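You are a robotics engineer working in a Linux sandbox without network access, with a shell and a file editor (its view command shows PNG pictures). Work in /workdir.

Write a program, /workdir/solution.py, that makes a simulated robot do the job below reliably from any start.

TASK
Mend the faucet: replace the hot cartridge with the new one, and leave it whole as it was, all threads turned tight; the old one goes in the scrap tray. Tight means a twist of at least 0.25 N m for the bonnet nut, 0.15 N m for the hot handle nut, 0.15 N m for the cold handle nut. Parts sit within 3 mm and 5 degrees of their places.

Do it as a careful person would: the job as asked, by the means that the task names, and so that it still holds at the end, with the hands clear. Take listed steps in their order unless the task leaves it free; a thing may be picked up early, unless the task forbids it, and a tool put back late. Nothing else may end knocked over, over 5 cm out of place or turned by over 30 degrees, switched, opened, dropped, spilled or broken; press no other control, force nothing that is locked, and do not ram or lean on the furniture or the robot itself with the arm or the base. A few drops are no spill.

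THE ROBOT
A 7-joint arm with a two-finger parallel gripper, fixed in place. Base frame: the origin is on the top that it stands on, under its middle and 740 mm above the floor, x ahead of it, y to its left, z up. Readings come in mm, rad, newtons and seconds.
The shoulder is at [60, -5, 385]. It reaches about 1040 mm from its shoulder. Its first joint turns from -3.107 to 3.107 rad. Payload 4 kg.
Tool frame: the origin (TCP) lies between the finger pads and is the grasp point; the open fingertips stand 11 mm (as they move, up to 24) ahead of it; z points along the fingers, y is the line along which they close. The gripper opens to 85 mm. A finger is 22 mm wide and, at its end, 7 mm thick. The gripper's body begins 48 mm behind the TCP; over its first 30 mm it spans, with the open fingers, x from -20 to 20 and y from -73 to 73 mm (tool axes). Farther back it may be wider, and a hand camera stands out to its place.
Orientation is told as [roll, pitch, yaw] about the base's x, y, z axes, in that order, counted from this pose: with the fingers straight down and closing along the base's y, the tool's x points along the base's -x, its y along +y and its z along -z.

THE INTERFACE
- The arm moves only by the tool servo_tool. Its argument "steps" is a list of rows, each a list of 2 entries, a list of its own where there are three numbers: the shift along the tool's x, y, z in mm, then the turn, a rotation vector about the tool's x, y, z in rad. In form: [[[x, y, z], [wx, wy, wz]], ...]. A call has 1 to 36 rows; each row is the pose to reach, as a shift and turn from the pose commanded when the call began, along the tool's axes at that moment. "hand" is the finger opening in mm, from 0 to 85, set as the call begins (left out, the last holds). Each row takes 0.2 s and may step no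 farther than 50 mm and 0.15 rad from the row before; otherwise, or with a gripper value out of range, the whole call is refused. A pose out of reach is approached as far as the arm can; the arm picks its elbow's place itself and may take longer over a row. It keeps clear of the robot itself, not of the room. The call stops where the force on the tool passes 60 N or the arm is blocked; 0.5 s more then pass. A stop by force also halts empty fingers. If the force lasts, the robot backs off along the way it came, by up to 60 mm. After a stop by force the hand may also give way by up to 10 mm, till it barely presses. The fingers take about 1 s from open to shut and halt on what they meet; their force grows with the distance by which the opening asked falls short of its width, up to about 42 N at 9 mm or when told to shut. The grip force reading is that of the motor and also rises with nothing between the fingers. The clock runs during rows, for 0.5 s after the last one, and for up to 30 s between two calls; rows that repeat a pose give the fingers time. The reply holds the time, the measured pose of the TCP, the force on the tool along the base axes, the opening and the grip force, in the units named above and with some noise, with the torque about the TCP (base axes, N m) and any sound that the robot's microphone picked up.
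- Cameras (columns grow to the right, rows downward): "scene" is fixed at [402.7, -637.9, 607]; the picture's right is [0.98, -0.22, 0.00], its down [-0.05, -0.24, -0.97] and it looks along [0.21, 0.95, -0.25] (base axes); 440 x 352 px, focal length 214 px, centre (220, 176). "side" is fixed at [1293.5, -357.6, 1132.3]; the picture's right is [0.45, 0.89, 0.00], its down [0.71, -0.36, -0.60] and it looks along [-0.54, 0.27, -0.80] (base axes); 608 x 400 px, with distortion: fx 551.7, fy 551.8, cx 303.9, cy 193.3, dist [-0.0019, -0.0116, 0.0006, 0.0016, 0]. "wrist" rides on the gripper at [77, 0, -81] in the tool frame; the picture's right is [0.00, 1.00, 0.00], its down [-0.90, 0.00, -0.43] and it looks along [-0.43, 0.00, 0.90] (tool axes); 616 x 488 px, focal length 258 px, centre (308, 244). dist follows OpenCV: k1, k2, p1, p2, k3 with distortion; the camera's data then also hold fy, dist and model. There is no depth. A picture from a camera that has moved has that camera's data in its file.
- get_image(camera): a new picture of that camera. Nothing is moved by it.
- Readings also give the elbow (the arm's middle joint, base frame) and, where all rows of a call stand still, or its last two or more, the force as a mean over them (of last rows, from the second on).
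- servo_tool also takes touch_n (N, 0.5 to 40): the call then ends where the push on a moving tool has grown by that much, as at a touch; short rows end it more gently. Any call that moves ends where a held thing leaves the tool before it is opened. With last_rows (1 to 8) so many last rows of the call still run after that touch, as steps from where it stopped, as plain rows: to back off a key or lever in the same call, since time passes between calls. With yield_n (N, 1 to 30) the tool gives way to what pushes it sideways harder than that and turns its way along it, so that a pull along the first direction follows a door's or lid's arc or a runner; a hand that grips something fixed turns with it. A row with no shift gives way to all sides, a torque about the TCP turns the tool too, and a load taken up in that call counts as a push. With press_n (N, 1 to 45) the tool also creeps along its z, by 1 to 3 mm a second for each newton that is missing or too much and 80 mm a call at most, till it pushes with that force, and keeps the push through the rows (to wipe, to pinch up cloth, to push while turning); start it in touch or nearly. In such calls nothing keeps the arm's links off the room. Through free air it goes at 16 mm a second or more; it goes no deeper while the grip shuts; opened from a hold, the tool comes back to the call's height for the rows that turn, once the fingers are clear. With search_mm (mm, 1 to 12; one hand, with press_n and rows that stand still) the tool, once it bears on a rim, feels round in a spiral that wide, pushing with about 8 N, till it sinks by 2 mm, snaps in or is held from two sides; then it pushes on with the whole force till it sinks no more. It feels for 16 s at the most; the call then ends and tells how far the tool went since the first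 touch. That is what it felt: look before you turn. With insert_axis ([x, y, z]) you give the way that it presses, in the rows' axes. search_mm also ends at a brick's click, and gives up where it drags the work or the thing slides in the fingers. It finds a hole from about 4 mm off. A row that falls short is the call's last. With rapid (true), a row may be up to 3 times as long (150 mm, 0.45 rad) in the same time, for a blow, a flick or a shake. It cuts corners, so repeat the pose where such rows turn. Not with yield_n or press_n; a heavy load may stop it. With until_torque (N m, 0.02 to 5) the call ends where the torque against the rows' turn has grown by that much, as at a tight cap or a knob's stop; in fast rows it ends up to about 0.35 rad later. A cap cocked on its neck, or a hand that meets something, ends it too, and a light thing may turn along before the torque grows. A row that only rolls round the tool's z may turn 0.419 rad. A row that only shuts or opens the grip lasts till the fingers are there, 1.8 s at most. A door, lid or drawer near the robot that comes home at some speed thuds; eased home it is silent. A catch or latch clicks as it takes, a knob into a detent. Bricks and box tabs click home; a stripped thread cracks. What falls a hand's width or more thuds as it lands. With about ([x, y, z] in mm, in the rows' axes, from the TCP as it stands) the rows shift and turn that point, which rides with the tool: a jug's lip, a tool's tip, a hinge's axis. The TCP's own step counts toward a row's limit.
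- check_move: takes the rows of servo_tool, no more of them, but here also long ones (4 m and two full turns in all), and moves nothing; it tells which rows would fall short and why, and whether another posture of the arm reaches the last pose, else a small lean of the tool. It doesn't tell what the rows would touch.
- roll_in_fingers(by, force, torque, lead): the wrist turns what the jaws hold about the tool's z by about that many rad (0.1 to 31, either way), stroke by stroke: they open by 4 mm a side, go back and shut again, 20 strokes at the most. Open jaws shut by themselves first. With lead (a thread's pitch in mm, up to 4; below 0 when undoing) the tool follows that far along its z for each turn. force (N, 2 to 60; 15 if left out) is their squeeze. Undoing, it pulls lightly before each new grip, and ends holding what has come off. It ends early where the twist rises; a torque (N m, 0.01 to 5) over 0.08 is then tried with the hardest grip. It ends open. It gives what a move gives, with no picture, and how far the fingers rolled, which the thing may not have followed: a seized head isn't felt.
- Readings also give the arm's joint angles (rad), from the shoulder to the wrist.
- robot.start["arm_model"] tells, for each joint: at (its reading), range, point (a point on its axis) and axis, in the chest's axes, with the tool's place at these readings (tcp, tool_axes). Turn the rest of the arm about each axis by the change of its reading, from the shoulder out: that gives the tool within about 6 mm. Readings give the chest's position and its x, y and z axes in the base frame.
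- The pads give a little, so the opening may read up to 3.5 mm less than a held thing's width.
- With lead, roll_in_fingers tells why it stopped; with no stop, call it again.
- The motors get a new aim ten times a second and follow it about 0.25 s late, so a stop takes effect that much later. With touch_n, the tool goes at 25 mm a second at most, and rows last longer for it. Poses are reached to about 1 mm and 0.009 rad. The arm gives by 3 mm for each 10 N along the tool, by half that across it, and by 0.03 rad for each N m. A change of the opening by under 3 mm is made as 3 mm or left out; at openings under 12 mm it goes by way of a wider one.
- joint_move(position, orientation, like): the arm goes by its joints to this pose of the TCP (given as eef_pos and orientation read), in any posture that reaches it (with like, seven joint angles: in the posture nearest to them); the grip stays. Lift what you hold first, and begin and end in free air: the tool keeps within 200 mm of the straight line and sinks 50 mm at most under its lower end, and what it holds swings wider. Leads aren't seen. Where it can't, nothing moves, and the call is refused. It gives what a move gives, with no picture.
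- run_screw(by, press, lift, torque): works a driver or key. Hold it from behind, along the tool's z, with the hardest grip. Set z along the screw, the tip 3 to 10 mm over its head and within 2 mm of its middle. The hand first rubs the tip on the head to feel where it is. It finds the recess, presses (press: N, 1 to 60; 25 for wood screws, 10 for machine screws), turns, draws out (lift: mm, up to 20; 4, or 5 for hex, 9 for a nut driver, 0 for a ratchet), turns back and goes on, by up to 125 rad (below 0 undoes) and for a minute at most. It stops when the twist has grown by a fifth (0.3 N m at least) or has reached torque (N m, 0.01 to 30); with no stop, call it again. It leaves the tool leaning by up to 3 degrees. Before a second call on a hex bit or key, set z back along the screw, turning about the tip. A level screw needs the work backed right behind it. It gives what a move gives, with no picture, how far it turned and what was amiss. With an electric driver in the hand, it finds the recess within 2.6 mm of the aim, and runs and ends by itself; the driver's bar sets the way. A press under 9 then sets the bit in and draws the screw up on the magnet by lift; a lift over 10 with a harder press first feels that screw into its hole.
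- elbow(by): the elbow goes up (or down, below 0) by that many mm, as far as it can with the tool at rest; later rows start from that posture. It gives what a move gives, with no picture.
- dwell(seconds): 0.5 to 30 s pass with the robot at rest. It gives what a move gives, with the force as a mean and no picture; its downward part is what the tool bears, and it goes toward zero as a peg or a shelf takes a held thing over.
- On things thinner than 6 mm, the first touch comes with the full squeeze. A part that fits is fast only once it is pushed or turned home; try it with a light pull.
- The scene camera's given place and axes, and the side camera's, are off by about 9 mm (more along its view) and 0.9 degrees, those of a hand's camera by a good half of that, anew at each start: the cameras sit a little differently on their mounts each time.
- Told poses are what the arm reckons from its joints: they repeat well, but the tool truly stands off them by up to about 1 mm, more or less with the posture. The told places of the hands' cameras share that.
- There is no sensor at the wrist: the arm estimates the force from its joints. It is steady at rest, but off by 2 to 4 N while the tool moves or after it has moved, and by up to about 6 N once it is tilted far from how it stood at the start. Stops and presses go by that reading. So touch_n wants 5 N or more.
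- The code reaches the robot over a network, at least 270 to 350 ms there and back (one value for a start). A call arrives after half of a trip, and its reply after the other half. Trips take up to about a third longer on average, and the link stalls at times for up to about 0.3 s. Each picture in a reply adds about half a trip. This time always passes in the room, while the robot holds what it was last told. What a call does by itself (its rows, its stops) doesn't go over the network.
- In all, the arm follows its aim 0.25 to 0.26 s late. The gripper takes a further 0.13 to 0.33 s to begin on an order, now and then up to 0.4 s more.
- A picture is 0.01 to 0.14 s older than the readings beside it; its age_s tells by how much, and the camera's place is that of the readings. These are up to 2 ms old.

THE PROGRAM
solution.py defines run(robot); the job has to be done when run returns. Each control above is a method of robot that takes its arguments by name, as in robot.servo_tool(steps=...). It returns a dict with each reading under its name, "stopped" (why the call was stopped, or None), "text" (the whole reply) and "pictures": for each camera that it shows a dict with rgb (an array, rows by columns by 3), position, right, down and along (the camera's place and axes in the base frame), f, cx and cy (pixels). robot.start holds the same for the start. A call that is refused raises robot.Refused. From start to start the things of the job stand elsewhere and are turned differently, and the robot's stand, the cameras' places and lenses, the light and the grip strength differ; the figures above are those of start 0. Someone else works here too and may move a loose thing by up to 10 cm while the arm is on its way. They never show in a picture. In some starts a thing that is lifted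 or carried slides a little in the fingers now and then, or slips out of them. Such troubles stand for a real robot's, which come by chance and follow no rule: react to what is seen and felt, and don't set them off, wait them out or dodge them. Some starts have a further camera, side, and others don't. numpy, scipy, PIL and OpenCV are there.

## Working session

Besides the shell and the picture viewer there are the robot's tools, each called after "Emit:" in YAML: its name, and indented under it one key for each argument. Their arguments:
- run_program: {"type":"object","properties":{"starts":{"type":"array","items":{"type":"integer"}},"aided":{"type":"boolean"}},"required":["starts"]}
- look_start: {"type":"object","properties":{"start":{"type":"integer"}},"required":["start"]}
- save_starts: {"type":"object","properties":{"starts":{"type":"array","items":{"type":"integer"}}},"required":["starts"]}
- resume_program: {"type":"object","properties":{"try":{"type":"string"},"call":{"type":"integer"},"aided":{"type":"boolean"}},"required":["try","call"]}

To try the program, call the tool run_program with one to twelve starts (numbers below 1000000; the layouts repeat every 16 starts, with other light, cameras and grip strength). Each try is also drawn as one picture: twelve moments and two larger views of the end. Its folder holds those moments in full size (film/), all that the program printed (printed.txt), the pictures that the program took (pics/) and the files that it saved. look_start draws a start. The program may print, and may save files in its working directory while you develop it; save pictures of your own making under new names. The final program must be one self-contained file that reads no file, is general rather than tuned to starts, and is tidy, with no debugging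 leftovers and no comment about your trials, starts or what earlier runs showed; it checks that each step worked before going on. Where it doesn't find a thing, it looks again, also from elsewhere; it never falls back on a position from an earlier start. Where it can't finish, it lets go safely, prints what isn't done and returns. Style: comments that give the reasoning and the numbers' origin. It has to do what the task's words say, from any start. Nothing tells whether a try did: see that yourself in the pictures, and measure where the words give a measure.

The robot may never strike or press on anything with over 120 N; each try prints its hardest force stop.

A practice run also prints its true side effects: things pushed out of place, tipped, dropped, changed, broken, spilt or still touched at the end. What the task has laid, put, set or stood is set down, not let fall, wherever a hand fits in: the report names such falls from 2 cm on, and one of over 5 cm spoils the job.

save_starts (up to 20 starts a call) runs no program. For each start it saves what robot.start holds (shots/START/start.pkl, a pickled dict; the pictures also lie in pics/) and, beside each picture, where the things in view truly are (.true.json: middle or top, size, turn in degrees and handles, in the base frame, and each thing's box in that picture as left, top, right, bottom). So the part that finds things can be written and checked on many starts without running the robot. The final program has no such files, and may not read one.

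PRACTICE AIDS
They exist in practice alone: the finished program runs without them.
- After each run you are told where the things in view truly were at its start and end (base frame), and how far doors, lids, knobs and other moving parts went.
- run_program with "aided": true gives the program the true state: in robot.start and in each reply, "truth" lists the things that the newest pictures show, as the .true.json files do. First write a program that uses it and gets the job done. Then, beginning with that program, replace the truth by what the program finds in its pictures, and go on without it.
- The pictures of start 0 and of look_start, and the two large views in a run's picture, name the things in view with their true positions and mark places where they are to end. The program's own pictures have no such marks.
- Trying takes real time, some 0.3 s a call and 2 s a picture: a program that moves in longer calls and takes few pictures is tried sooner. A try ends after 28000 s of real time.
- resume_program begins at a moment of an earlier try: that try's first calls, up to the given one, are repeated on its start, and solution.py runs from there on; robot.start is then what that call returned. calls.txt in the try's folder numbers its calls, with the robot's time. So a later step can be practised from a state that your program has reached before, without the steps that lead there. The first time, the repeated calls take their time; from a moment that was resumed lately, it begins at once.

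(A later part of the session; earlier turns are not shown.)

```bash
cd /workdir; cat src/c_world.py
```

```text
# ------------------------------------------------------------------------------------------ things

# The faucet's frame stands on the table under the hot valve; x points to the cold one, y away from
# the spout. The sizes of the faucet, its parts, the tray and the leaflet are measured on the things.
VALVE_SPACING = 202.0
DISC_HEIGHT = 142.0
DISC_RADIUS = 8.2
HOT_DISC, COLD_DISC = vec(0, 0, DISC_HEIGHT), vec(VALVE_SPACING, 0, DISC_HEIGHT)
BORE_TOP, STEM_TOP = 78.0, 135.0
TRAY_HALF, TRAY_FLOOR, TRAY_RIM = vec(75, 60), 4.0, 28.0
LEAFLET_HALF, LEAFLET_TOP, LEAFLET_DEPTH = 210.0, vec(0, 134, 265), 200.0


@dataclass(frozen=True, eq=False)
class Part:
    """A part of the hot valve, turned round its z axis. Its frame is at the middle of its foot."""
    name: str
    seat: float          # height of the foot in the whole faucet
    profile: tuple       # (radius, height) of its edges, from the rim of the lower hole to that of the upper
    paints: tuple        # (colour, radius, height) of rings on its coloured faces
    tips: float          # height of the fingertips over the foot when it is gripped from above,
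    width: float         # and the opening then
    waist: float         # height of the middle of its widest stretch, where it is gripped when it has fallen
    spoke: tuple = ()    # profile of the four spokes, if it has any
    lead: float = 0.0    # pitch of the thread
    tight: float = 0.0   # the task's twist for it, N m

    @property
    def height(self):
        return self.profile[-1][1]

    @property
    def middle(self):
        return self.height / 2 * UP

    @property
    def radius(self):
        return self.spoke[-1][1] if self.spoke else max(radius for radius, _ in self.profile)

    @cached_property
    def pieces(self):
        """The turned bodies that it is made of: (frame, profile)."""
        ways = ring(1, 4) if self.spoke else []
        return [(upright([0, 0, 0]), np.array(self.profile))] + [
            (Pose(self.middle, rot(swing(UP, way))), np.array(self.spoke)) for way in ways]

    @cached_property
    def points(self):
        return np.vstack([frame.out(ring(radius, 16, z)) for frame, profile in self.pieces for radius, z in profile])

    def contains(self, points):
        """Which points lie inside it, by more than the few tenths that keep its own edges outside."""
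        inside = False
        for frame, profile in self.pieces:
            x, y, z = np.moveaxis(frame.into(points), -1, 0)
            radius = np.interp(z, profile[:, 1], profile[:, 0]) - 0.4
            inside |= (np.hypot(x, y) < radius) & (z > profile[0, 1] + 0.3) & (z < profile[-1, 1] - 0.3)
        return inside

    def solids(self, place):
        steps = [((self.radius, 0), (0, self.height))] if self.spoke else zip(self.profile, self.profile[1:])
        return [post(place, 0, 0, max(r0, r1), z0, z1) for (r0, z0), (r1, z1) in steps if z1 > z0]

    def resting(self, attitude, spot):
        """Its place in this attitude, with its middle over the spot and its lowest point level with it."""
        return Pose(spot - attitude @ self.middle * [1, 1, 0] - (self.points @ attitude[2]).min() * UP, attitude)

    @cached_property
    def attitudes(self):
        """The ways that it can come to rest, upright first, so finely stepped that its ends move by 6 mm."""
        step = 6 / max(self.radius, self.height / 2)
        if self.spoke:
            return [rot(yaw * UP) for yaw in np.arange(0, TURN / 4, step)]
        on_end = [np.eye(3), rot([0, np.pi, 0])][:1 + (self.height < 3 * self.radius)]
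        return on_end + [rot(yaw * UP) @ rot([0, np.pi / 2, 0]) for yaw in np.arange(0, TURN, step)]


NUT = Part("handle nut", 128, ((2.5, 0), (12.2, 0), (12.2, 8.5), (DISC_RADIUS, 14)),
           (("scarlet", 6.5, 14),), tips=2.5, width=25, waist=5, lead=0.8, tight=0.15)
HANDLE = Part("cross handle", 114, ((4.3, 0), (9.8, 0), (9.8, 14), (4.3, 14)), (), tips=2.8, width=31, waist=7,
              spoke=((3.7, 10), (3.7, 21), (5, 23), (5, 27), (3, 30)))
BELL = Part("trim bell", 55, ((22, 0), (24, 0), (23.2, 39.5), (11.2, 52), (10.5, 55), (7.1, 55)), (),
            tips=23, width=48, waist=22)
BONNET = Part("bonnet nut", 64, ((15, 0), (19.2, 0), (17, 29), (6.9, 29)),
              (("brass", 17, 0), ("brass", 18.6, 8), ("brass", 17.7, 20), ("brass", 12, 29)),
              tips=14, width=38.5, waist=15, lead=1.5, tight=0.25)
NEW = Part("new cartridge", 56,
           ((11, 0), (11, 18), (11, 26.5), (11, 33), (6.1, 33), (6.1, 57), (3.8, 57), (3.8, 69), (2.5, 69), (2.5, 78.5)),
           (("white", 11, 12), ("scarlet", 11, 21), ("scarlet", 11, 23.5), ("white", 8.6, 33), ("brass", 6.1, 41),
            ("brass", 6.1, 50), ("brass", 3.8, 63)), tips=38, width=12.8, waist=22)
OLD = replace(NEW, name="old cartridge", paints=(("green", 11, 30), ("green", 6.1, 45), ("green", 3.8, 63)))
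COVERS = (NUT, HANDLE, BELL, BONNET)


class Solid(namedtuple("Solid", "pose half radius height")):
    """A prism that stands on its pose. Its base is a rectangle of these half sides, grown by the radius."""

    @property
    def top(self):
        return self.pose.p[2] + self.height

    def distance(self, points):
        local = self.pose.into(points)
        beside = abs(local[..., :2]) - self.half
        flat = np.linalg.norm(np.maximum(beside, 0), axis=-1) + np.minimum(beside.max(axis=-1), 0) - self.radius
        tall = abs(local[..., 2] - self.height / 2) - self.height / 2
        return np.hypot(np.maximum(flat, 0), np.maximum(tall, 0)) + np.minimum(np.maximum(flat, tall), 0)


def post(frame, x, y, radius, foot, top):
    return Solid(frame @ upright([x, y, foot]), np.zeros(2), radius, top - foot)


def block(frame, xs, ys, zs):
    corner = upright([np.mean(xs), np.mean(ys), zs[0]])
    return Solid(frame @ corner, vec(xs[1] - xs[0], ys[1] - ys[0]) / 2, 0.0, zs[1] - zs[0])


TABLE = block(upright([0, 0, 0]), (-2000, 2000), (-2000, 2000), (-40, 0))
ROBOT_STAND = block(upright([0, 0, 0]), (-150, 165), (-150, 270), (0, 105))


def deck_board(faucet):
    return block(faucet, (-48, 250), (-50, 50), (39, 53))


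def faucet_solids(faucet):
    """All of the faucet that stays in place."""
    middle = VALVE_SPACING / 2
    return [deck_board(faucet),
            block(faucet, (-48, -30), (-50, 50), (0, 40)),             # the deck's legs,
            block(faucet, (232, 250), (-50, 50), (0, 40)),
            block(faucet, (-78, -48), (-20, 20), (0, 6)),              # and the tabs that bolt them down
            block(faucet, (250, 280), (-20, 20), (0, 6)),
            post(faucet, 0, 0, 26, 0, 55),                             # the hot valve's body
            post(faucet, 0, 0, 18, 55, 76),
            post(faucet, VALVE_SPACING, 0, 30, 0, DISC_HEIGHT),        # the cold valve
            post(faucet, middle, 0, 26, 0, 64),                        # the spout's foot, riser, run and outlet
            post(faucet, middle, 0, 14, 64, 150),
            Solid(faucet @ upright([middle, -50, 128]), vec(0, 47), 11, 34),
            post(faucet, middle, -97, 13, 94, 150)]


def tray_floor(tray):
    return block(tray, *np.outer(TRAY_HALF, [-1, 1]), (0, TRAY_FLOOR))


def tray_solids(tray):
    (x, y), wall = TRAY_HALF, 6
    sides = [((-x, -x + wall), (-y, y)), ((x - wall, x), (-y, y)), ((-x, x), (-y, -y + wall)), ((-x, x), (y - wall, y))]
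    return [block(tray, xs, ys, (0, TRAY_RIM)) for xs, ys in sides]


def leaflet_solids(leaflet):
    """The leaning sheet, and the room behind it that its stand takes. The frame is on its lower edge."""
    span = (-LEAFLET_HALF, LEAFLET_HALF)
    sheet = leaflet @ Pose(np.zeros(3), rot(swing(UP, unit(LEAFLET_TOP))))
    return [block(sheet, span, (0, 60), (-30, np.linalg.norm(LEAFLET_TOP))),
            block(leaflet, span, (60, LEAFLET_DEPTH), (0, 120))]


PAD_HALF = 11.0
# A part that is tilted by less than this stands; one that is within this of half a turn stands on its head.
STANDING = 0.25


def hand_boxes(opening):
    """Boxes (x, y and z ranges in the tool frame) round the fingers, the palm, the cameras and the wrist."""
    y, z = opening / 2, tip_lead(opening)
    finger = [((-PAD_HALF, PAD_HALF), (y, y + 8), (z - 10, z)),
              ((-PAD_HALF, PAD_HALF), (y, y + 14), (z - 30, z - 10)),
              ((-14, 14), (y, y + 20), (z - 42, z - 30)),
              ((-20, 20), (y - 3, y + 32), (z - 70, z - 42)),
              ((-20, 20), (20, max(y + 32, 66)), (-95, -55))]
    return (finger + [(xs, (-ys[1], -ys[0]), zs) for xs, ys, zs in finger]
            + [((-38, 38), (-43, 43), (-130, -58)), ((60, 112), (-22, 22), (-118, -68)),
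               ((-58, 89), (-48, 48), (-175, -122)), ((-48, 48), (-48, 48), (-330, -175))])


@lru_cache
def hand_points(opening):
    """Points on those boxes: 7 mm apart on the pads, and coarser with the distance from the TCP."""
    clouds = []
    for box in hand_boxes(opening):
        spacing = 7 + 0.12 * max(-box[2][1], 0)
        axes = [np.linspace(low, high, int((high - low) / spacing) + 2) for low, high in box]
        grid = np.stack(np.meshgrid(*axes), axis=-1)
        surface = np.ones(grid.shape[:3], bool)
        surface[1:-1, 1:-1, 1:-1] = False
        clouds.append(grid[surface])
    return np.vstack(clouds)


def clearance(solids, poses, points):
    """The least distance to any solid of points that ride on these poses."""
    cloud = np.vstack([pose.out(points) for pose in poses])
    return min(solid.distance(cloud).min() for solid in solids)


class Grip(namedtuple("Grip", "part held width")):
    """How the pads have a part: its frame in the tool's, and the opening then."""

    @property
    def opening(self):
        """The opening on the way to it: 12 mm to spare on each side."""
        return round(self.width + 24)

    @property
    def body(self):
        return self.held.out(self.part.points)

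    @property
    def way_in(self):
        """From this far back the fingertips are 12 mm short of the part."""
        return tip_lead(self.width) - self.body[:, 2].min() + 12


def grip_on(part, place, R, aside=0.0, higher=0.0, next_up=UP):
    """The tool's pose with the axes R on a part, and the grip.

    The pads reach 6 mm past the grip's point on the part's axis. The fingertips' corners stay off what the
    part rests on now, and off what it will rest on once the direction next_up has been turned upward.
    """
    standing = place.tilt < STANDING
    point, width, gap = ((part.tips + higher + 6, part.width, part.tips + higher) if standing
                         else (part.waist, max(2 * part.radius, part.width), 2.5))
    tips = place.out(point * UP) - R @ [aside, 0, -6]
    for up in (UP, next_up):
        tips += up * max((place.out(part.points) @ up).min() + gap + PAD_HALF * abs(R[:, 0] @ up) - tips @ up, 0)
    pose = leaned_into_reach(Pose(tips - tip_lead(width) * R[:, 2], R))
    return pose, Grip(part, pose.inverse() @ place, width)
```

```bash
cd /workdir; cat src/d_vision.py
```

```text
# ------------------------------------------------------------------------------------------ vision

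class View:
    """One wrist picture. The camera's told place is corrected by the error of its mount."""

    def __init__(self, picture, tool, opening, mount_error):
        self.rgb = picture["rgb"].astype(np.float32)
        self.tool, self.opening = tool, opening
        axes = np.column_stack([picture[name] for name in ("right", "down", "along")])
        self.told = Pose(np.array(picture["position"], float), Rotation.from_matrix(axes).as_matrix())
        self.camera = self.told @ mount_error
        self.blurs = {}
        self.focal = picture["f"]
        self.centre = vec(picture["cx"], picture["cy"]) - 0.5

    def project(self, points, camera=None):
        local = (camera or self.camera).into(points)
        return self.centre + self.focal * local[..., :2] / np.maximum(local[..., 2:], 1e-3)

    def sample(self, image, points):
        """The image where it shows these points; NaN beyond its border."""
        pixels = self.project(points).astype(np.float32)
        if not pixels.size:
            return np.zeros(pixels.shape[:-1] + image.shape[2:])
        flat = pixels.reshape(-1, pixels.shape[-2], 2)
        values = cv2.remap(np.float32(image), flat, None, cv2.INTER_LINEAR, borderValue=(np.nan,) * 4)
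        return values.reshape(pixels.shape[:-1] + image.shape[2:])

    @cached_property
    def clear(self):
        """1 where the picture shows the room, NaN where the hand may hide it."""
        mask = np.ones(self.rgb.shape[:2], np.float32)
        for box in hand_boxes(self.opening)[:-3]:
            corners = self.tool.out(list(product(*box)))
            pixels = self.project(corners[self.camera.into(corners)[:, 2] > 3])
            cv2.fillConvexPoly(mask, cv2.convexHull(pixels.round().astype(np.int32)), np.nan)
        return mask

    def share(self, amount):
        """A colour difference as a share of the brightness, so that shade does not change it."""
        return amount / (self.rgb.sum(axis=2) + 30)

    @cached_property
    def red(self):
        """About 0.45 on red paint, 0 on white, metal and wood, whose green lies midway from red to blue."""
        r, g, b = np.moveaxis(self.rgb, 2, 0)
        return np.maximum(self.share(r - g - abs(g - b)), 0)

    @cached_property
    def blue(self):
        return np.maximum(self.share(self.rgb[..., 2] - self.rgb[..., 0]), 0)

    @cached_property
    def warmth(self):
        """Red over blue, scaled so that the wood, which fills most of a picture, has 1 under any cast."""
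        smooth = cv2.GaussianBlur(self.rgb, (0, 0), 0.7) + 12
        warmth = np.log(smooth[..., 0] / smooth[..., 2]) * self.clear
        return warmth / max(np.nanpercentile(warmth, 65), 0.2)

    @cached_property
    def light(self):
        """Brightness, scaled so that the wood has 1."""
        light = self.rgb.mean(axis=2)
        return light / np.median(light[self.warmth > 0.8])

    @cached_property
    def white(self):
        return ramp(self.warmth, 0.8, 0.55) * ramp(self.light, 0.65, 0.95)

    @cached_property
    def black(self):
        return ramp(self.warmth, 0.8, 0.55) * ramp(self.light, 0.95, 0.65)

    @cached_property
    def brass(self):
        return ramp(self.warmth, 1.45, 1.85) * ramp(self.red, 0.3, 0.2)

    @cached_property
    def green(self):
        """Verdigris: red exceeds green far less than it does on the wood."""
        smooth = cv2.GaussianBlur(self.rgb, (0, 0), 0.7) + 12
        excess = np.log(smooth[..., 0] / smooth[..., 1])
        return ramp(excess / np.median(excess[self.warmth > 0.8]), 0.6, 0.3) * ramp(self.warmth, 0.4, 0.6)

    @cached_property
    def edges(self):
        """Each pixel's edge as a vector at twice its angle, so that light to dark equals dark to light.

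        Its length is a half at a change of 4 % a pixel, which is well over the wood's grain, and 1 at most.
        """
        logs = np.log(cv2.GaussianBlur(self.rgb, (0, 0), 0.8) + 15)
        dx, dy = (cv2.Sobel(logs, -1, *order) / 8 for order in ((1, 0), (0, 1)))
        doubled = np.dstack([(dx * dx - dy * dy).mean(axis=2), (2 * dx * dy).mean(axis=2)])
        size = np.linalg.norm(doubled, axis=2, keepdims=True) + 1e-12
        return doubled / (size + 0.04 * np.sqrt(size))

    def blurred_edges(self, pixels):
        if pixels not in self.blurs:
            edges = cv2.GaussianBlur(self.edges, (0, 0), pixels) if pixels else self.edges
            self.blurs[pixels] = edges * self.clear[..., None]
        return self.blurs[pixels]

    @cached_property
    def scarlet(self):
        return ramp(self.red, 0.06, 0.22) * self.clear


def ramp(values, zero, one):
    return np.clip((values - zero) / (one - zero), 0, 1)


def level_grid(centre, half, step):
    """Points on a level square round the centre, as rows by columns by 3."""
    offsets = np.arange(-half, half + step / 2, step)
    return centre + np.stack([*np.meshgrid(offsets, offsets), np.zeros((len(offsets),) * 2)], axis=-1)


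def peaks(scores, spacing, floor, count):
    """Indices of the highest local maxima above the floor, best first."""
    found = np.argwhere((scores == ndimage.maximum_filter(scores, spacing)) & (scores > floor))
    return [tuple(index) for index in sorted(found, key=lambda index: -scores[tuple(index)])[:count]]


def find_discs(view, colour, near, within):
    """Centres of the coloured index discs, taken to be level with the point near, best first."""
    grid = level_grid(near, within + 14, 1.0)
    patch = np.nan_to_num(view.sample(colour, grid))
    distance = np.linalg.norm(level_grid(np.zeros(3), 14, 1.0), axis=2)
    inside, outside = distance < DISC_RADIUS, (distance > DISC_RADIUS + 2) & (distance < 14)
    scores = cv2.filter2D(patch, -1, inside / inside.sum() - 2 * outside / outside.sum())
    centres = [fit_disc(view, colour, grid[index]) for index in peaks(scores, 15, 0.05, 4)]
    return [centre for centre in centres if centre is not None and np.linalg.norm(centre - near) < within]


def fit_disc(view, colour, centre):
    """The centre of the circle where the colour ends, or None if that is no circle of the right size."""
    spokes, radii = ring(1.0, 36), np.arange(5.5, 12, 0.1)
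    for _ in range(3):
        profiles = np.nan_to_num(view.sample(colour, centre + spokes[:, None] * radii[:, None]))
        ends = radii[ndimage.gaussian_filter1d(profiles, 5, axis=1, order=1).argmin(axis=1)]
        design = np.column_stack([spokes[:, :2], np.ones(len(spokes))])
        fit = optimize.least_squares(lambda x: design @ x - ends, [0, 0, DISC_RADIUS], loss="cauchy", f_scale=0.3)
        centre = centre + vec(*fit.x[:2], 0)
    is_round = np.median(abs(fit.fun)) < 0.4
    return centre if is_round and abs(fit.x[2] - DISC_RADIUS) < 1.1 else None


def spot_faucet(view):
    """Frames of the faucet that this picture allows: a red and a blue disc, the valves' distance apart."""
    below = vec(*view.camera.p[:2], DISC_HEIGHT)
    hots, colds = (find_discs(view, colour, below, 550) for colour in (view.red, view.blue))
    return [upright(hot * [1, 1, 0], np.arctan2(*(cold - hot)[1::-1])) for hot in hots for cold in colds
            if abs(np.linalg.norm(cold - hot) - VALVE_SPACING) < 14]


def calibrate(sightings, faucet):
    """Fits the camera's mount and the faucet's frame to sightings of the discs: (view, disc, pixel).

    Returns both, and the median miss in pixels. The mount is told to be off by about 5 mm and 0.01 rad.
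    """
    def unpack(x):
        return Pose(x[:3] * 5, rot(x[3:6] * 0.01)), upright(vec(x[6], x[7], 0), x[8])

    def misses(x):
        error, frame = unpack(x)
        seen = [view.project(frame.out(disc), view.told @ error) - pixel for view, disc, pixel in sightings]
        return np.r_[np.ravel(seen), 0.4 * x[:6]]

    fit = optimize.least_squares(misses, np.r_[np.zeros(6), faucet.p[:2], faucet.yaw], loss="soft_l1")
    return *unpack(fit.x), np.median(abs(fit.fun[:-6]))


def spread(points, places):
    """The points of a thing at each of its possible places, given as rows of x, y and yaw."""
    x, y, yaw = places.T[:, :, None]
    cos, sin = np.cos(yaw), np.sin(yaw)
    return np.stack([x + cos * points[:, 0] - sin * points[:, 1], y + sin * points[:, 0] + cos * points[:, 1],
                     np.broadcast_to(points[:, 2], (len(places), len(points)))], axis=-1)


def climb(score, start, steps, rounds=4, count=5):
    """The best parameters near the start, on ever finer grids, and their score."""
    offsets = np.array(list(product(*[np.linspace(-step, step, count) for step in steps])))
    for scale in 0.5 ** np.arange(rounds):
        scores = score(start + offsets * scale)
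        start = start + offsets[scores.argmax()] * scale
    return start, scores.max()


def fit_patch(views, colour, frame, border, xs, ys, yaws):
    """Finds a thing of one colour by its border: points on it, and the ways outward from them.

    The grids are in the frame. The score is the colour's mean step across the border in the picture
    that shows it best, so a border half out of sight scores a half at most.
    """
    def steps(places, width):
        sides = [frame.out(spread(border[0] + side * width * border[1], places)) for side in (-1, 1)]
        seen = [[view.sample(getattr(view, colour), points) for points in sides] for view in views]
        return np.array([np.nan_to_num(inner - outer).mean(axis=1) for inner, outer in seen])

    places, spacing = np.array(list(product(xs, ys, yaws))), [grid[1] - grid[0] for grid in (xs, ys, yaws)]
    start = places[np.concatenate([steps(part, spacing[0]).sum(axis=0) for part in np.array_split(places, 20)]).argmax()]
    best, _ = climb(lambda near: sum(steps(near, width).sum(axis=0) for width in (2, 5, 10)), start, spacing)
    return frame @ upright([*best[:2], 0], best[2]), steps(best[None], 6).max()


def polygon_border(corners, count):
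    """Points along the lines from corner to corner, and the ways to their right within the polygon's plane."""
    corners = np.array(corners, float)
    normal = unit(np.cross(corners[1] - corners[0], corners[2] - corners[1]))
    shares = np.linspace(0.08, 0.92, count)[:, None]
    lines = list(zip(corners, corners[1:]))
    return (np.vstack([a + shares * (b - a) for a, b in lines]),
            np.repeat([unit(np.cross(b - a, normal)) for a, b in lines], count, axis=0))


def find_tray(views, near, within):
    (x, y), z = TRAY_HALF - 2, TRAY_RIM - 6
    border = polygon_border([(x, y, z), (-x, y, z), (-x, -y, z), (x, -y, z), (x, y, z)], 6)
    grid = np.arange(-within, within + 1, 16.0)
    tray, score = fit_patch(views, "black", upright(near), border, grid, grid, np.arange(0, np.pi, np.pi / 12))
    return tray, score


def find_leaflet(views, faucet):
    """The leaflet leans behind the faucet and faces it; its lower edge and the foot of its sides are sought."""
    foot, rise = vec(LEAFLET_HALF, 0, 0), 0.5 * LEAFLET_TOP
    border = polygon_border([rise - foot, -foot, foot, rise + foot], 9)
    leaflet, score = fit_patch(views, "white", faucet, border, np.arange(-400, 601, 16.0), np.arange(60, 420, 16.0),
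                               np.arange(-0.6, 0.61, 0.08))
    return leaflet, score


def find_table_edge(views, faucet):
    """How far the table reaches in front of the faucet: the one line there that all pictures agree on."""
    xs, ys = np.arange(-200, 500, 5.0), np.arange(-75, -400, -1.0)
    grid = faucet.out(np.stack([*np.meshgrid(xs, ys), np.zeros((len(ys), len(xs)))], axis=-1))
    strips = np.array([view.sample(view.light * view.clear, grid) for view in views])
    slopes = np.nan_to_num(np.clip(strips[:, :-6] - strips[:, 6:], -0.15, 0.15)).sum(axis=(0, 2))
    return ys[3 + abs(slopes).argmax()]


def outline(part, eye, spacing):
    """The edges of a part that an eye in its frame sees: points, and the piece of line that each stands for."""
    points, lines = [], []
    for frame, profile in part.pieces:
        x, y, z = frame.into(eye)
        rims = profile[profile[:, 0] > 3] if frame.axis[2] > 0.5 else []
        own = [ring(radius, int(TURN * radius / spacing) + 4, height) for radius, height in rims]
        ways = [np.cross(UP, rim) * TURN / len(rim) for rim in own]
        for (r0, z0), (r1, z1) in zip(profile, profile[1:]):
            # A cone's flank is seen edge on where its normal is square to the line of sight.
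            cosine = (r0 + (r1 - r0) * (z - z0) / (z1 - z0)) / (np.hypot(x, y) + 1e-9) if z1 > z0 else 1
            count = int(np.hypot(r1 - r0, z1 - z0) / spacing) + 1
            for angle in np.arctan2(y, x) + vec(-1, 1) * np.arccos(cosine) if abs(cosine) < 1 else []:
                a, b = (vec(r * np.cos(angle), r * np.sin(angle), h) for r, h in ((r0, z0), (r1, z1)))
                own.append(a + np.outer(np.arange(0.5, count), b - a) / count)
                ways.append(np.tile((b - a) / count, (count, 1)))
        points += [frame.out(piece) for piece in own]
        lines += [piece @ frame.R.T for piece in ways]
    points, lines = np.vstack(points), np.vstack(lines)
    seen = in_sight(part, points, eye)
    return points[seen], lines[seen]


def in_sight(part, points, eye):
    ways = unit(eye - points)[:, None] * vec(1.5, 3, 5, 8, 12, 17, 24, 33, 45)[:, None]
    return ~part.contains(points[:, None] + ways).any(axis=1)


def unhidden(points, eye, solids):
    seen = np.ones(len(points), bool)
    for solid in solids:
        way = points[:, None] + (eye - points)[:, None] * np.linspace(0.15, 0.9, 16)[:, None] ** 2
        seen &= solid.distance(way).min(axis=1) > 0
    return seen


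class Sketch:
    """What one picture would show of a part at a place, for scoring small motions of the part.

    A motion is a row of six: a shift, and a turn about the part's middle.
    """

    def __init__(self, view, part, place, solids=(), spacing=2.0):
        self.view, self.pivot = view, place.out(part.middle)
        eye = place.into(view.camera.p)
        points, lines = outline(part, eye, spacing)
        drawn = view.project(place.out(points + lines)) - view.project(place.out(points))
        self.scale = view.focal / max(view.camera.into(self.pivot)[2], 1)
        self.whole = np.linalg.norm(drawn, axis=1).sum() / self.scale
        seen = unhidden(place.out(points), view.camera.p, solids)
        self.points, drawn = place.out(points[seen]), drawn[seen]
        self.lengths = np.linalg.norm(drawn, axis=1) / self.scale
        doubled = 2 * np.arctan2(drawn[:, 1], drawn[:, 0])
        self.normals = -np.column_stack([np.cos(doubled), np.sin(doubled)])
        rings = [(colour, ring(radius, 12, height)) for colour, radius, height in part.paints]
        rings = [(colour, place.out(dots[in_sight(part, dots, eye)])) for colour, dots in rings]
        self.paints = [(getattr(view, colour), dots[unhidden(dots, view.camera.p, solids)]) for colour, dots in rings]

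    def sample(self, image, points, motions):
        turns = Rotation.from_rotvec(motions[:, 3:]).as_matrix()
        moved = (points - self.pivot) @ turns.transpose(0, 2, 1) + (self.pivot + motions[:, :3])[:, None]
        return self.view.sample(image, moved)

    def edge_hits(self, motions, blur):
        image = self.view.blurred_edges(min(round(blur * self.scale), 6))
        return (self.sample(image, self.points, motions) * self.normals).sum(axis=2)

    def score(self, motions, blur):
        """Evidence for the part, in mm of matched outline.

        What is in the picture but does not match counts against it. A dot of colour weighs as much as 2 mm.
        """
        score = np.nan_to_num(self.edge_hits(motions, blur) - 0.15 / (1 + blur)) @ self.lengths
        for image, dots in self.paints:
            score += 2 * np.nan_to_num(self.sample(image, dots, motions) - 0.35).sum(axis=1)
        return score

    def tally(self):
        """The length of outline that is matched, that is in the picture, and that there is."""
        hits = self.edge_hits(np.zeros((1, 6)), 0)[0]
        shown = np.isfinite(hits)
        return hits[shown] @ self.lengths[shown], self.lengths[shown].sum(), self.whole


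Fit = namedtuple("Fit", "place score agreement shown")


def freedoms(shifts=(), turns=()):
    return np.array([np.r_[shift, 0, 0, 0] for shift in shifts] + [np.r_[0, 0, 0, turn] for turn in turns])


def on_the_level(part, place, reach=3.0):
    """The freedoms of a part at rest; a yaw counts only if it shows."""
    shows = part.spoke or STANDING < place.tilt < np.pi - STANDING
    return freedoms(reach * np.eye(3)[:2], [0.15 * UP] if shows else [])


def refine(views, part, place, free, solids=()):
    """Moves the place within the freedoms, rows of motions that span the search, to fit the pictures."""
    for blur, share in ((2, 1), (1, 0.4), (0, 0.15)):
        sketches = [Sketch(view, part, place, solids) for view in views]
        best, score = climb(lambda mix: sum(sketch.score(mix @ free, blur) for sketch in sketches),
                            np.zeros(len(free)), np.full(len(free), share), 3, 5 if len(free) < 5 else 3)
        motion, pivot = best @ free, sketches[0].pivot
        place = Pose(pivot + motion[:3] + rot(motion[3:]) @ (place.p - pivot), rot(motion[3:]) @ place.R)
    matched, shown, whole = np.sum([Sketch(view, part, place, solids).tally() for view in views], axis=0)
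    return Fit(place, score, matched / max(shown, 1), shown / whole)


TILE = 48.0


def scan(views, part, attitudes, centre, half, tops, solids):
    """Places where the part may rest round the centre, best first: one for each tile of each top.

    The outline changes little within a tile, so one sketch serves all of it.
    """
    found, shifts = [], level_grid(np.zeros(3), min(TILE / 2, half), 3.0).reshape(-1, 3)
    thickness = min(part.radius, part.height / 2)
    for top in tops:
        for tile in level_grid(vec(*centre[:2], top.top), half // TILE * TILE, TILE).reshape(-1, 3):
            room = np.min([solid.distance(tile + shifts + thickness * UP) for solid in solids], axis=0)
            usable = shifts[(top.distance(tile + shifts) < 1) & (room > thickness - 5)]
            probes = tile + usable[::9] + thickness * UP
            useful = [view for view in views if (np.isfinite(view.sample(view.clear, probes))
                                                 & unhidden(probes, view.camera.p, solids)).any()]
            options = []
            for attitude in attitudes if useful else []:
                place = part.resting(attitude, tile)
                scores = sum(Sketch(view, part, place, spacing=4).score(freedoms(usable), 1.5) for view in useful)
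                options.append((scores.max(), place.shifted(usable[scores.argmax()])))
            found += sorted(options, key=lambda option: -option[0])[:2]
    return [place for _, place in sorted(found, key=lambda option: -option[0])]
```

```bash
cd /workdir; sed -n 1,320p src/e_job.py
```

```text
# ---------------------------------------------------------------------------------------- planning

# What the hand keeps from other things: where there is room, where there is enough, and at the least.
ROOMY, ENOUGH, TIGHT = 15.0, 5.0, 2.0
# Above this height of the TCP the hand clears everything on the table, the leaflet (265) included.
HIGH = 340.0
LEANS = (0, 0.15, -0.15, 0.3, -0.3, 0.45, -0.45, 0.65, 0.9)
# Near the table the camera limits the lean to about -0.6 and the wrist to about 1.1. So a part is turned
# by a quarter at a time: taken at one of these leans and set down a quarter turn on.
TURNING_LEANS = (-0.55, -0.45, 1.02)

# A way to take a part: the tool's pose, the grip, the room left to the hand, the attitude in which to set
# the part down, and whether that brings it nearer to being held upright and squarely.
Plan = namedtuple("Plan", "pose grip room rest direct")


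def facing(point, roll, pitch=0.0):
    """Tool axes over a point; with roll 0 the camera is on the side away from the base."""
    return tool_axes(bearing(point) + roll - np.pi, pitch)


def hand_at(point, roll=0.0, pitch=0.0):
    return pulled_into_reach(Pose(np.array(point, float), facing(point, roll, pitch)))


def hand_over(point, height):
    """A pose that shows the point between the fingertips and the picture's top."""
    def off_centre(pose):
        x, _, z = pose.into(point) - CAMERA
        return abs(np.arctan2(-x, z) - 0.25)

    return min((hand_at(vec(*point[:2], height), 0, pitch) for pitch in np.arange(-0.3, 0.71, 0.1)), key=off_centre)


class Bench:
    """Where the things are, and what room they leave."""

    def __init__(self, faucet):
        self.faucet = faucet
        self.tray = self.leaflet = self.table_edge = None
        self.seats = {part: faucet.raised(part.seat) for part in COVERS + (OLD, NEW)}
        self.places = {part: self.seats[part] for part in COVERS + (OLD,)}

    def on_valve(self, place):
        return np.linalg.norm((place.p - self.faucet.p)[:2]) < 15 and place.p[2] > 50

    def in_tray(self, part):
        x, y, z = abs(self.tray.into(self.places[part].out(part.points))).max(axis=0)
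        return x < TRAY_HALF[0] and y < TRAY_HALF[1] and z < part.height + TRAY_RIM

    def solids(self, without=None):
        return ([ROBOT_STAND] + faucet_solids(self.faucet)
                + (leaflet_solids(self.leaflet) if self.leaflet else [])
                + (tray_solids(self.tray) if self.tray else [])
                + [solid for part, place in self.places.items() if part is not without for solid in part.solids(place)])

    def tops(self):
        return [TABLE, tray_floor(self.tray), deck_board(self.faucet)]

    def route(self, start, goal, points, roll):
        """Rows up, across and down, as low as the things on the way allow."""
        solids = self.solids() + [TABLE]
        for height in np.arange(min(start.p[2], goal.p[2]), HIGH + 60, 20):
            a, b = (pulled_into_reach(pose.raised(max(height - pose.p[2], 0))) for pose in (start, goal))
            across = [a] + sweep(a, b, 22, roll)
            if clearance(solids, across, points) >= 10:
                break
        return straight(start, a, 20) + across + straight(b, goal, 20)

    def vantage(self, point, roll, distance):
        """A pose that shows the point just beyond the fingertips, from this far or as near as there is room."""
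        solids = self.solids() + [TABLE]
        for farther, pitch in product(np.arange(0, 250, 30), (0, 0.3)):
            R = facing(point, roll, pitch)
            pose = pulled_into_reach(Pose(point - R @ (CAMERA + (distance + farther) * vec(-0.3, 0, 0.95)), R))
            if clearance(solids, [pose], hand_points(85)) > 25:
                break
        return pose

    def room_for(self, pose, grip):
        """What the open hand keeps from other things on its way to the pose."""
        if not in_reach(pose):
            return -np.inf
        hover = pose.backed(grip.way_in)
        way = [pose, pose.backed(grip.way_in / 2), hover, hover.raised(30), hover.raised(70)]
        return min(clearance(self.solids(without=grip.part), way, hand_points(grip.opening)), ROOMY)

    def plan(self, part, place, lean, aside=0.0, higher=0.0, turning=False):
        """The best yaw for a grip of this kind, or None. The fingers close level and square to the part's axis."""
        tilt, quarters = place.tilt, round(place.tilt / (TURN / 4))
        if turning:
            quarters = int(tilt > 2)
        on_end = not STANDING < tilt < np.pi - STANDING
        heading = np.arctan2(*place.axis[1::-1])
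        first, count = (place.yaw + TURN / 8, 4) if part.spoke else (place.yaw, 24) if on_end else (heading, 2)
        plans = []
        for yaw in first + np.arange(count) * TURN / count:
            R = tool_axes(yaw, lean)
            topward = unit((R[:, 0] if on_end else place.axis) * [1, 1, 0])
            turn = rot(swing(place.axis, (UP, topward, -UP)[quarters]))
            pose, grip = grip_on(part, place, R, aside, higher, turn[2])
            hand, body = pose.out(hand_points(round(grip.width))), place.out(part.points)
            if all((hand @ up).min() > (body @ up).min() for up in (UP, turn[2])):
                direct = turning or (tilt < STANDING and not (lean or aside or higher))
                plans.append(Plan(pose, grip, self.room_for(pose, grip), turn @ place.R, direct))
        return max(plans, key=lambda plan: plan.room - lean_and_roll(plan.pose)[1] ** 2, default=None)

    def plans(self, part, place):
        """Ways to take the part that leave the hand some room: direct ones, then ever more awkward ones."""
        standing = place.tilt < STANDING
        kinds = [] if standing else [(lean, 0, 0, True) for lean in TURNING_LEANS]
        kinds += sorted(product(LEANS, (0, 6, -6), (0, 10) if standing and part.height > 50 else (0,)),
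                        key=lambda kind: abs(kind[0]) + abs(kind[1]) / 25 + kind[2] / 30)
        cramped = []
        for plan in filter(None, (self.plan(part, place, *kind) for kind in kinds)):
            if plan.room >= ENOUGH:
                yield plan
            elif plan.room >= TIGHT:
                cramped.append(plan)
        yield from sorted(cramped, key=lambda plan: -plan.room)

    def stance(self, grip, place):
        """The best tool pose with the held part at the place, at any yaw that will do, and the room there."""
        count = 4 if grip.part.spoke else 24
        poses = [(abs(spin), leaned_into_reach(place.spun(spin, place.out(grip.part.middle)) @ grip.held.inverse()))
                 for spin in wrap(np.arange(count) * TURN / count)]
        rated = [(self.room_for(pose, grip), spin, pose) for spin, pose in poses]
        # The handle goes back as it was, spoke for spoke, unless the wrist cannot turn that far.
        weight = 6 if grip.part.spoke else 1
        room, _, pose = max(rated, key=lambda option: option[0] - weight * option[1] - lean_and_roll(option[2])[1] ** 2)
        return pose, room

    def free_spots(self, part, near):
        """Places on the table, best first: near the point, with room all round, and well off the edge."""
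        grid = np.array(list(product(np.arange(-400, 601, 15), np.arange(self.table_edge + 52, 320, 15), [0.0])))
        spots = self.faucet.out(grid)
        solids = self.solids(without=part) + [tray_floor(self.tray)]
        # The hand needs room over the new cartridge while all the rest stands about.
        solids += [post(self.places[NEW], 0, 0, 50, 0, 80)] if part is not NEW and NEW in self.places else []
        room = np.min([solid.distance(spots + height * UP) for solid in solids for height in (5, 50)], axis=0)
        reach = np.linalg.norm((spots - SHOULDER)[:, :2], axis=1)
        cost = (np.linalg.norm((spots - near)[:, :2], axis=1) + 3 * np.maximum(70 - room, 0)
                + 1.5 * np.maximum(self.table_edge + 110 - grid[:, 1], 0))
        usable = (room > 45) & (reach > REACH[0] + 15) & (reach < REACH[1] - 40)
        return spots[usable][np.argsort(cost[usable])]

    def parking(self, grip, rest, near):
        """A tool pose that rests the held part on the table where it can be taken again directly."""
        for spot in self.free_spots(grip.part, near):
            pose, room = self.stance(grip, grip.part.resting(rest, spot))
            place = pose @ grip.held
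            kind = (0,) if place.tilt < STANDING else (TURNING_LEANS[0], 0, 0, True)
            again = room >= 10 and self.plan(grip.part, place, *kind)
            if again and again.room >= 8:
                return pose
        raise Failure(f"there is no room on the table for the {grip.part.name}")

    def tray_stance(self, grip, rest):
        """A tool pose that rests the held part in the tray, as near to its middle as can be; or None."""
        spots = np.array(list(product((0, -20, 20, -40, 40), (0, -13, 13, -26, 26), [TRAY_FLOOR])))
        for spot in spots[np.argsort(np.linalg.norm(spots, axis=1))]:
            pose, room = self.stance(grip, grip.part.resting(rest, self.tray.out(spot)))
            if room >= 8 and clearance(self.solids(without=grip.part), [pose], grip.body) >= 8:
                return pose
        return None

    def way_out(self, start, grip):
        """Rows that lift the held part by 60 mm, first sideways where something overhangs it."""
        start, solids, options = start.raised(3), self.solids(), []
        for shift in np.vstack([np.zeros(3)] + [ring(distance, 12) for distance in (10, 25, 45)]):
            aside = start.shifted(shift)
            rows = straight(start, aside, 5) + straight(aside, pulled_into_reach(aside.raised(60)), 10)
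            room = min(clearance(solids, rows, hand_points(round(grip.width))), clearance(solids, rows, grip.body) + 4, 8)
            above = min(clearance(solids, rows[-6:] + [rows[-1].raised(50)], grip.body), 8)
            options.append((room + above - 0.03 * np.linalg.norm(shift), rows))
        return [start] + max(options, key=lambda option: option[0])[1]


# --------------------------------------------------------------------------------------------- job

# Both threads take four turns. A stroke of the wrist goes from this roll to its opposite.
THREAD_TURNS, STROKE_ROLL = 4, 2.2
# The share of its outline that a part's edges must match.
MATCH = 0.25


class Job:
    def __init__(self, robot):
        self.arm = Arm(robot)
        self.mount_error = upright([0, 0, 0])
        self.bench = self.grip = self.rest = None

    # -- looking

    def travel(self, goal):
        points = np.vstack([hand_points(round(self.arm.opening))] + ([self.grip.body] if self.grip else []))
        self.arm.glide(self.bench.route(self.arm.aim, goal, points, self.arm.roll))

    def look(self):
        return View(self.arm.picture(), self.arm.pose, self.arm.opening, self.mount_error)

    def look_from(self, pose):
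        if self.bench:
            self.travel(pose)
        else:
            self.arm.glide(sweep(self.arm.aim, pose, 35, self.arm.roll))
        return self.look()

    def look_round(self, point, distance):
        rolls = vec(1.4, 0, -1.4) * (1 if self.arm.roll > 0 else -1)
        return [self.look_from(self.bench.vantage(point, roll, distance)) for roll in rolls]

    def find_faucet(self):
        """Looks from the start, then from ahead of the base, in a widening round."""
        def lookouts():
            yield self.look()
            for angle, roll in ((0, 0), (0, -1.3), (0, 1.3), (-0.5, 0), (0.5, 0), (1, 0), (-1, 0)):
                yield self.look_from(hand_at(vec(60 + 400 * np.cos(angle), 400 * np.sin(angle), HIGH + 20), roll, 0.3))

        for view in lookouts():
            for guess in spot_faucet(view):
                overviews = self.measure_faucet(guess)
                if overviews:
                    return overviews
        raise Failure("the faucet was not found")

    def measure_faucet(self, guess):
        """Calibrates on the index discs, from high up along the deck and then from all round the hot one."""
        sightings = []

        def sight(pose):
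            view = self.look_from(pose)
            for disc, colour in ((HOT_DISC, view.red), (COLD_DISC, view.blue)):
                for centre in find_discs(view, colour, guess.out(disc), 40)[:1]:
                    sightings.append((view, disc, view.project(centre)))
            return view

        overviews = [sight(hand_over(guess.out([x, 0, 0]), HIGH)) for x in (340, 120, -80)]
        if len(sightings) < 3:
            return None
        self.mount_error, guess, _ = calibrate(sightings, guess)
        close_ups = [sight(hand_at(guess.out([0, 0, height]), roll)) for roll, height in
                     ((-1, 290), (-1.4, 240), (-2.1, 180), (-1.05, 180), (0, 180), (1.05, 180), (2.1, 180), (1.4, 240))]
        self.mount_error, faucet, miss = calibrate(sightings, guess)
        if miss > 1.5 or len(sightings) < 8:
            return None
        for view in overviews + close_ups:
            view.camera = view.told @ self.mount_error
        self.bench = Bench(faucet)
        # The handle turns freely on the stem, so the way that its spokes point has to be noted.
        guesses = [self.bench.seats[HANDLE].spun(yaw, faucet.p) for yaw in np.arange(-0.6, 0.7, 0.4)]
        fit = max((refine(close_ups[1:], HANDLE, guess, freedoms([UP], [0.2 * UP]), NUT.solids(self.bench.seats[NUT]))
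                   for guess in guesses), key=lambda fit: fit.score)
        self.bench.seats[HANDLE] = self.bench.places[HANDLE] = upright(guesses[0].p, fit.place.yaw)
        return overviews

    def survey(self, views):
        bench = self.bench
        leaflet, score = find_leaflet(views, bench.faucet)
        bench.leaflet = leaflet if score > 0.3 else None
        bench.table_edge = find_table_edge(views, bench.faucet)
        self.find_tray(views, bench.faucet.out([150, 50, 0]), 450)
        middle = bench.faucet.out([150, 0, 0])
        guesses = scan(views, NEW, NEW.attitudes[:1], middle, 450, [TABLE], bench.solids())
        if not self.examine(NEW, self.recognise(NEW, views, guesses[:10]).place):
            self.search(NEW, middle)

    def find_tray(self, views, near, within):
        lookouts = [self.bench.faucet.out([x, y, 0]) for x in (450, 150, -200) for y in (0, 200)]
        while True:
            tray, score = find_tray(views, near, within)
            if score > 0.5:
                self.bench.tray = tray
                return
            if not lookouts:
                raise Failure("the scrap tray was not found")
            near, within = lookouts.pop(0), 250
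            views = [self.look_from(hand_over(near, HIGH))]

    def recognise(self, part, views, guesses):
        """The best fit that starts from one of these places."""
        solids = self.bench.solids(without=part)
        fits = [refine(views, part, guess, on_the_level(part, guess), solids) for guess in guesses]
        return max(fits, key=lambda fit: fit.score)

    def candidates(self, part, views, near, half):
        bench = self.bench
        guesses = scan(views, part, part.attitudes, near, half, bench.tops(), bench.solids(without=part))[:6]
        if np.linalg.norm((near - bench.faucet.p)[:2]) < half + 20:
            guesses += [Pose(bench.seats[part].p + height * UP, attitude) for height in {0, part.lead * THREAD_TURNS}
                        for attitude in part.attitudes if attitude[2, 2] > 0.9]
        return guesses

    def examine(self, part, guess):
        """Looks closely at a place from three sides, and notes the part's place if it is there."""
        bench, middle = self.bench, guess.out(part.middle)
        bench.places[part] = guess
        views = self.look_round(middle, 175)
        del bench.places[part]
        fit = self.recognise(part, views, [guess] + self.candidates(part, views, middle, 18))
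        # It may lean on something; then it fits clearly better once it is free to tilt and rise.
        turns = 0.2 * fit.place.R.T[:2 + bool(part.spoke)]
        loose = refine(views, part, fit.place, freedoms(4 * np.eye(3), turns), bench.solids())
        fit = loose if loose.score > 1.15 * fit.score else fit
        if fit.agreement > MATCH:
            bench.places[part] = fit.place
        return part in bench.places

    def search(self, part, near):
        """Looks for a lost part round this point, then over the rest of the table."""
        bench = self.bench
        bench.places.pop(part, None)
        grid = bench.faucet.out(list(product(np.arange(-350, 651, 200), (bench.table_edge + 80, 110, 300), [0])))
        grid = grid[(np.linalg.norm(grid, axis=1) < 900) & (ROBOT_STAND.distance(grid) > 40)]
        for centre in [near * [1, 1, 0], *sorted(grid, key=lambda point: np.linalg.norm(point - near))]:
            views = self.look_round(centre, 290)
            fit = self.recognise(part, views, self.candidates(part, views, centre, 150))
            if fit.agreement > 0.6 * MATCH and self.examine(part, fit.place):
```

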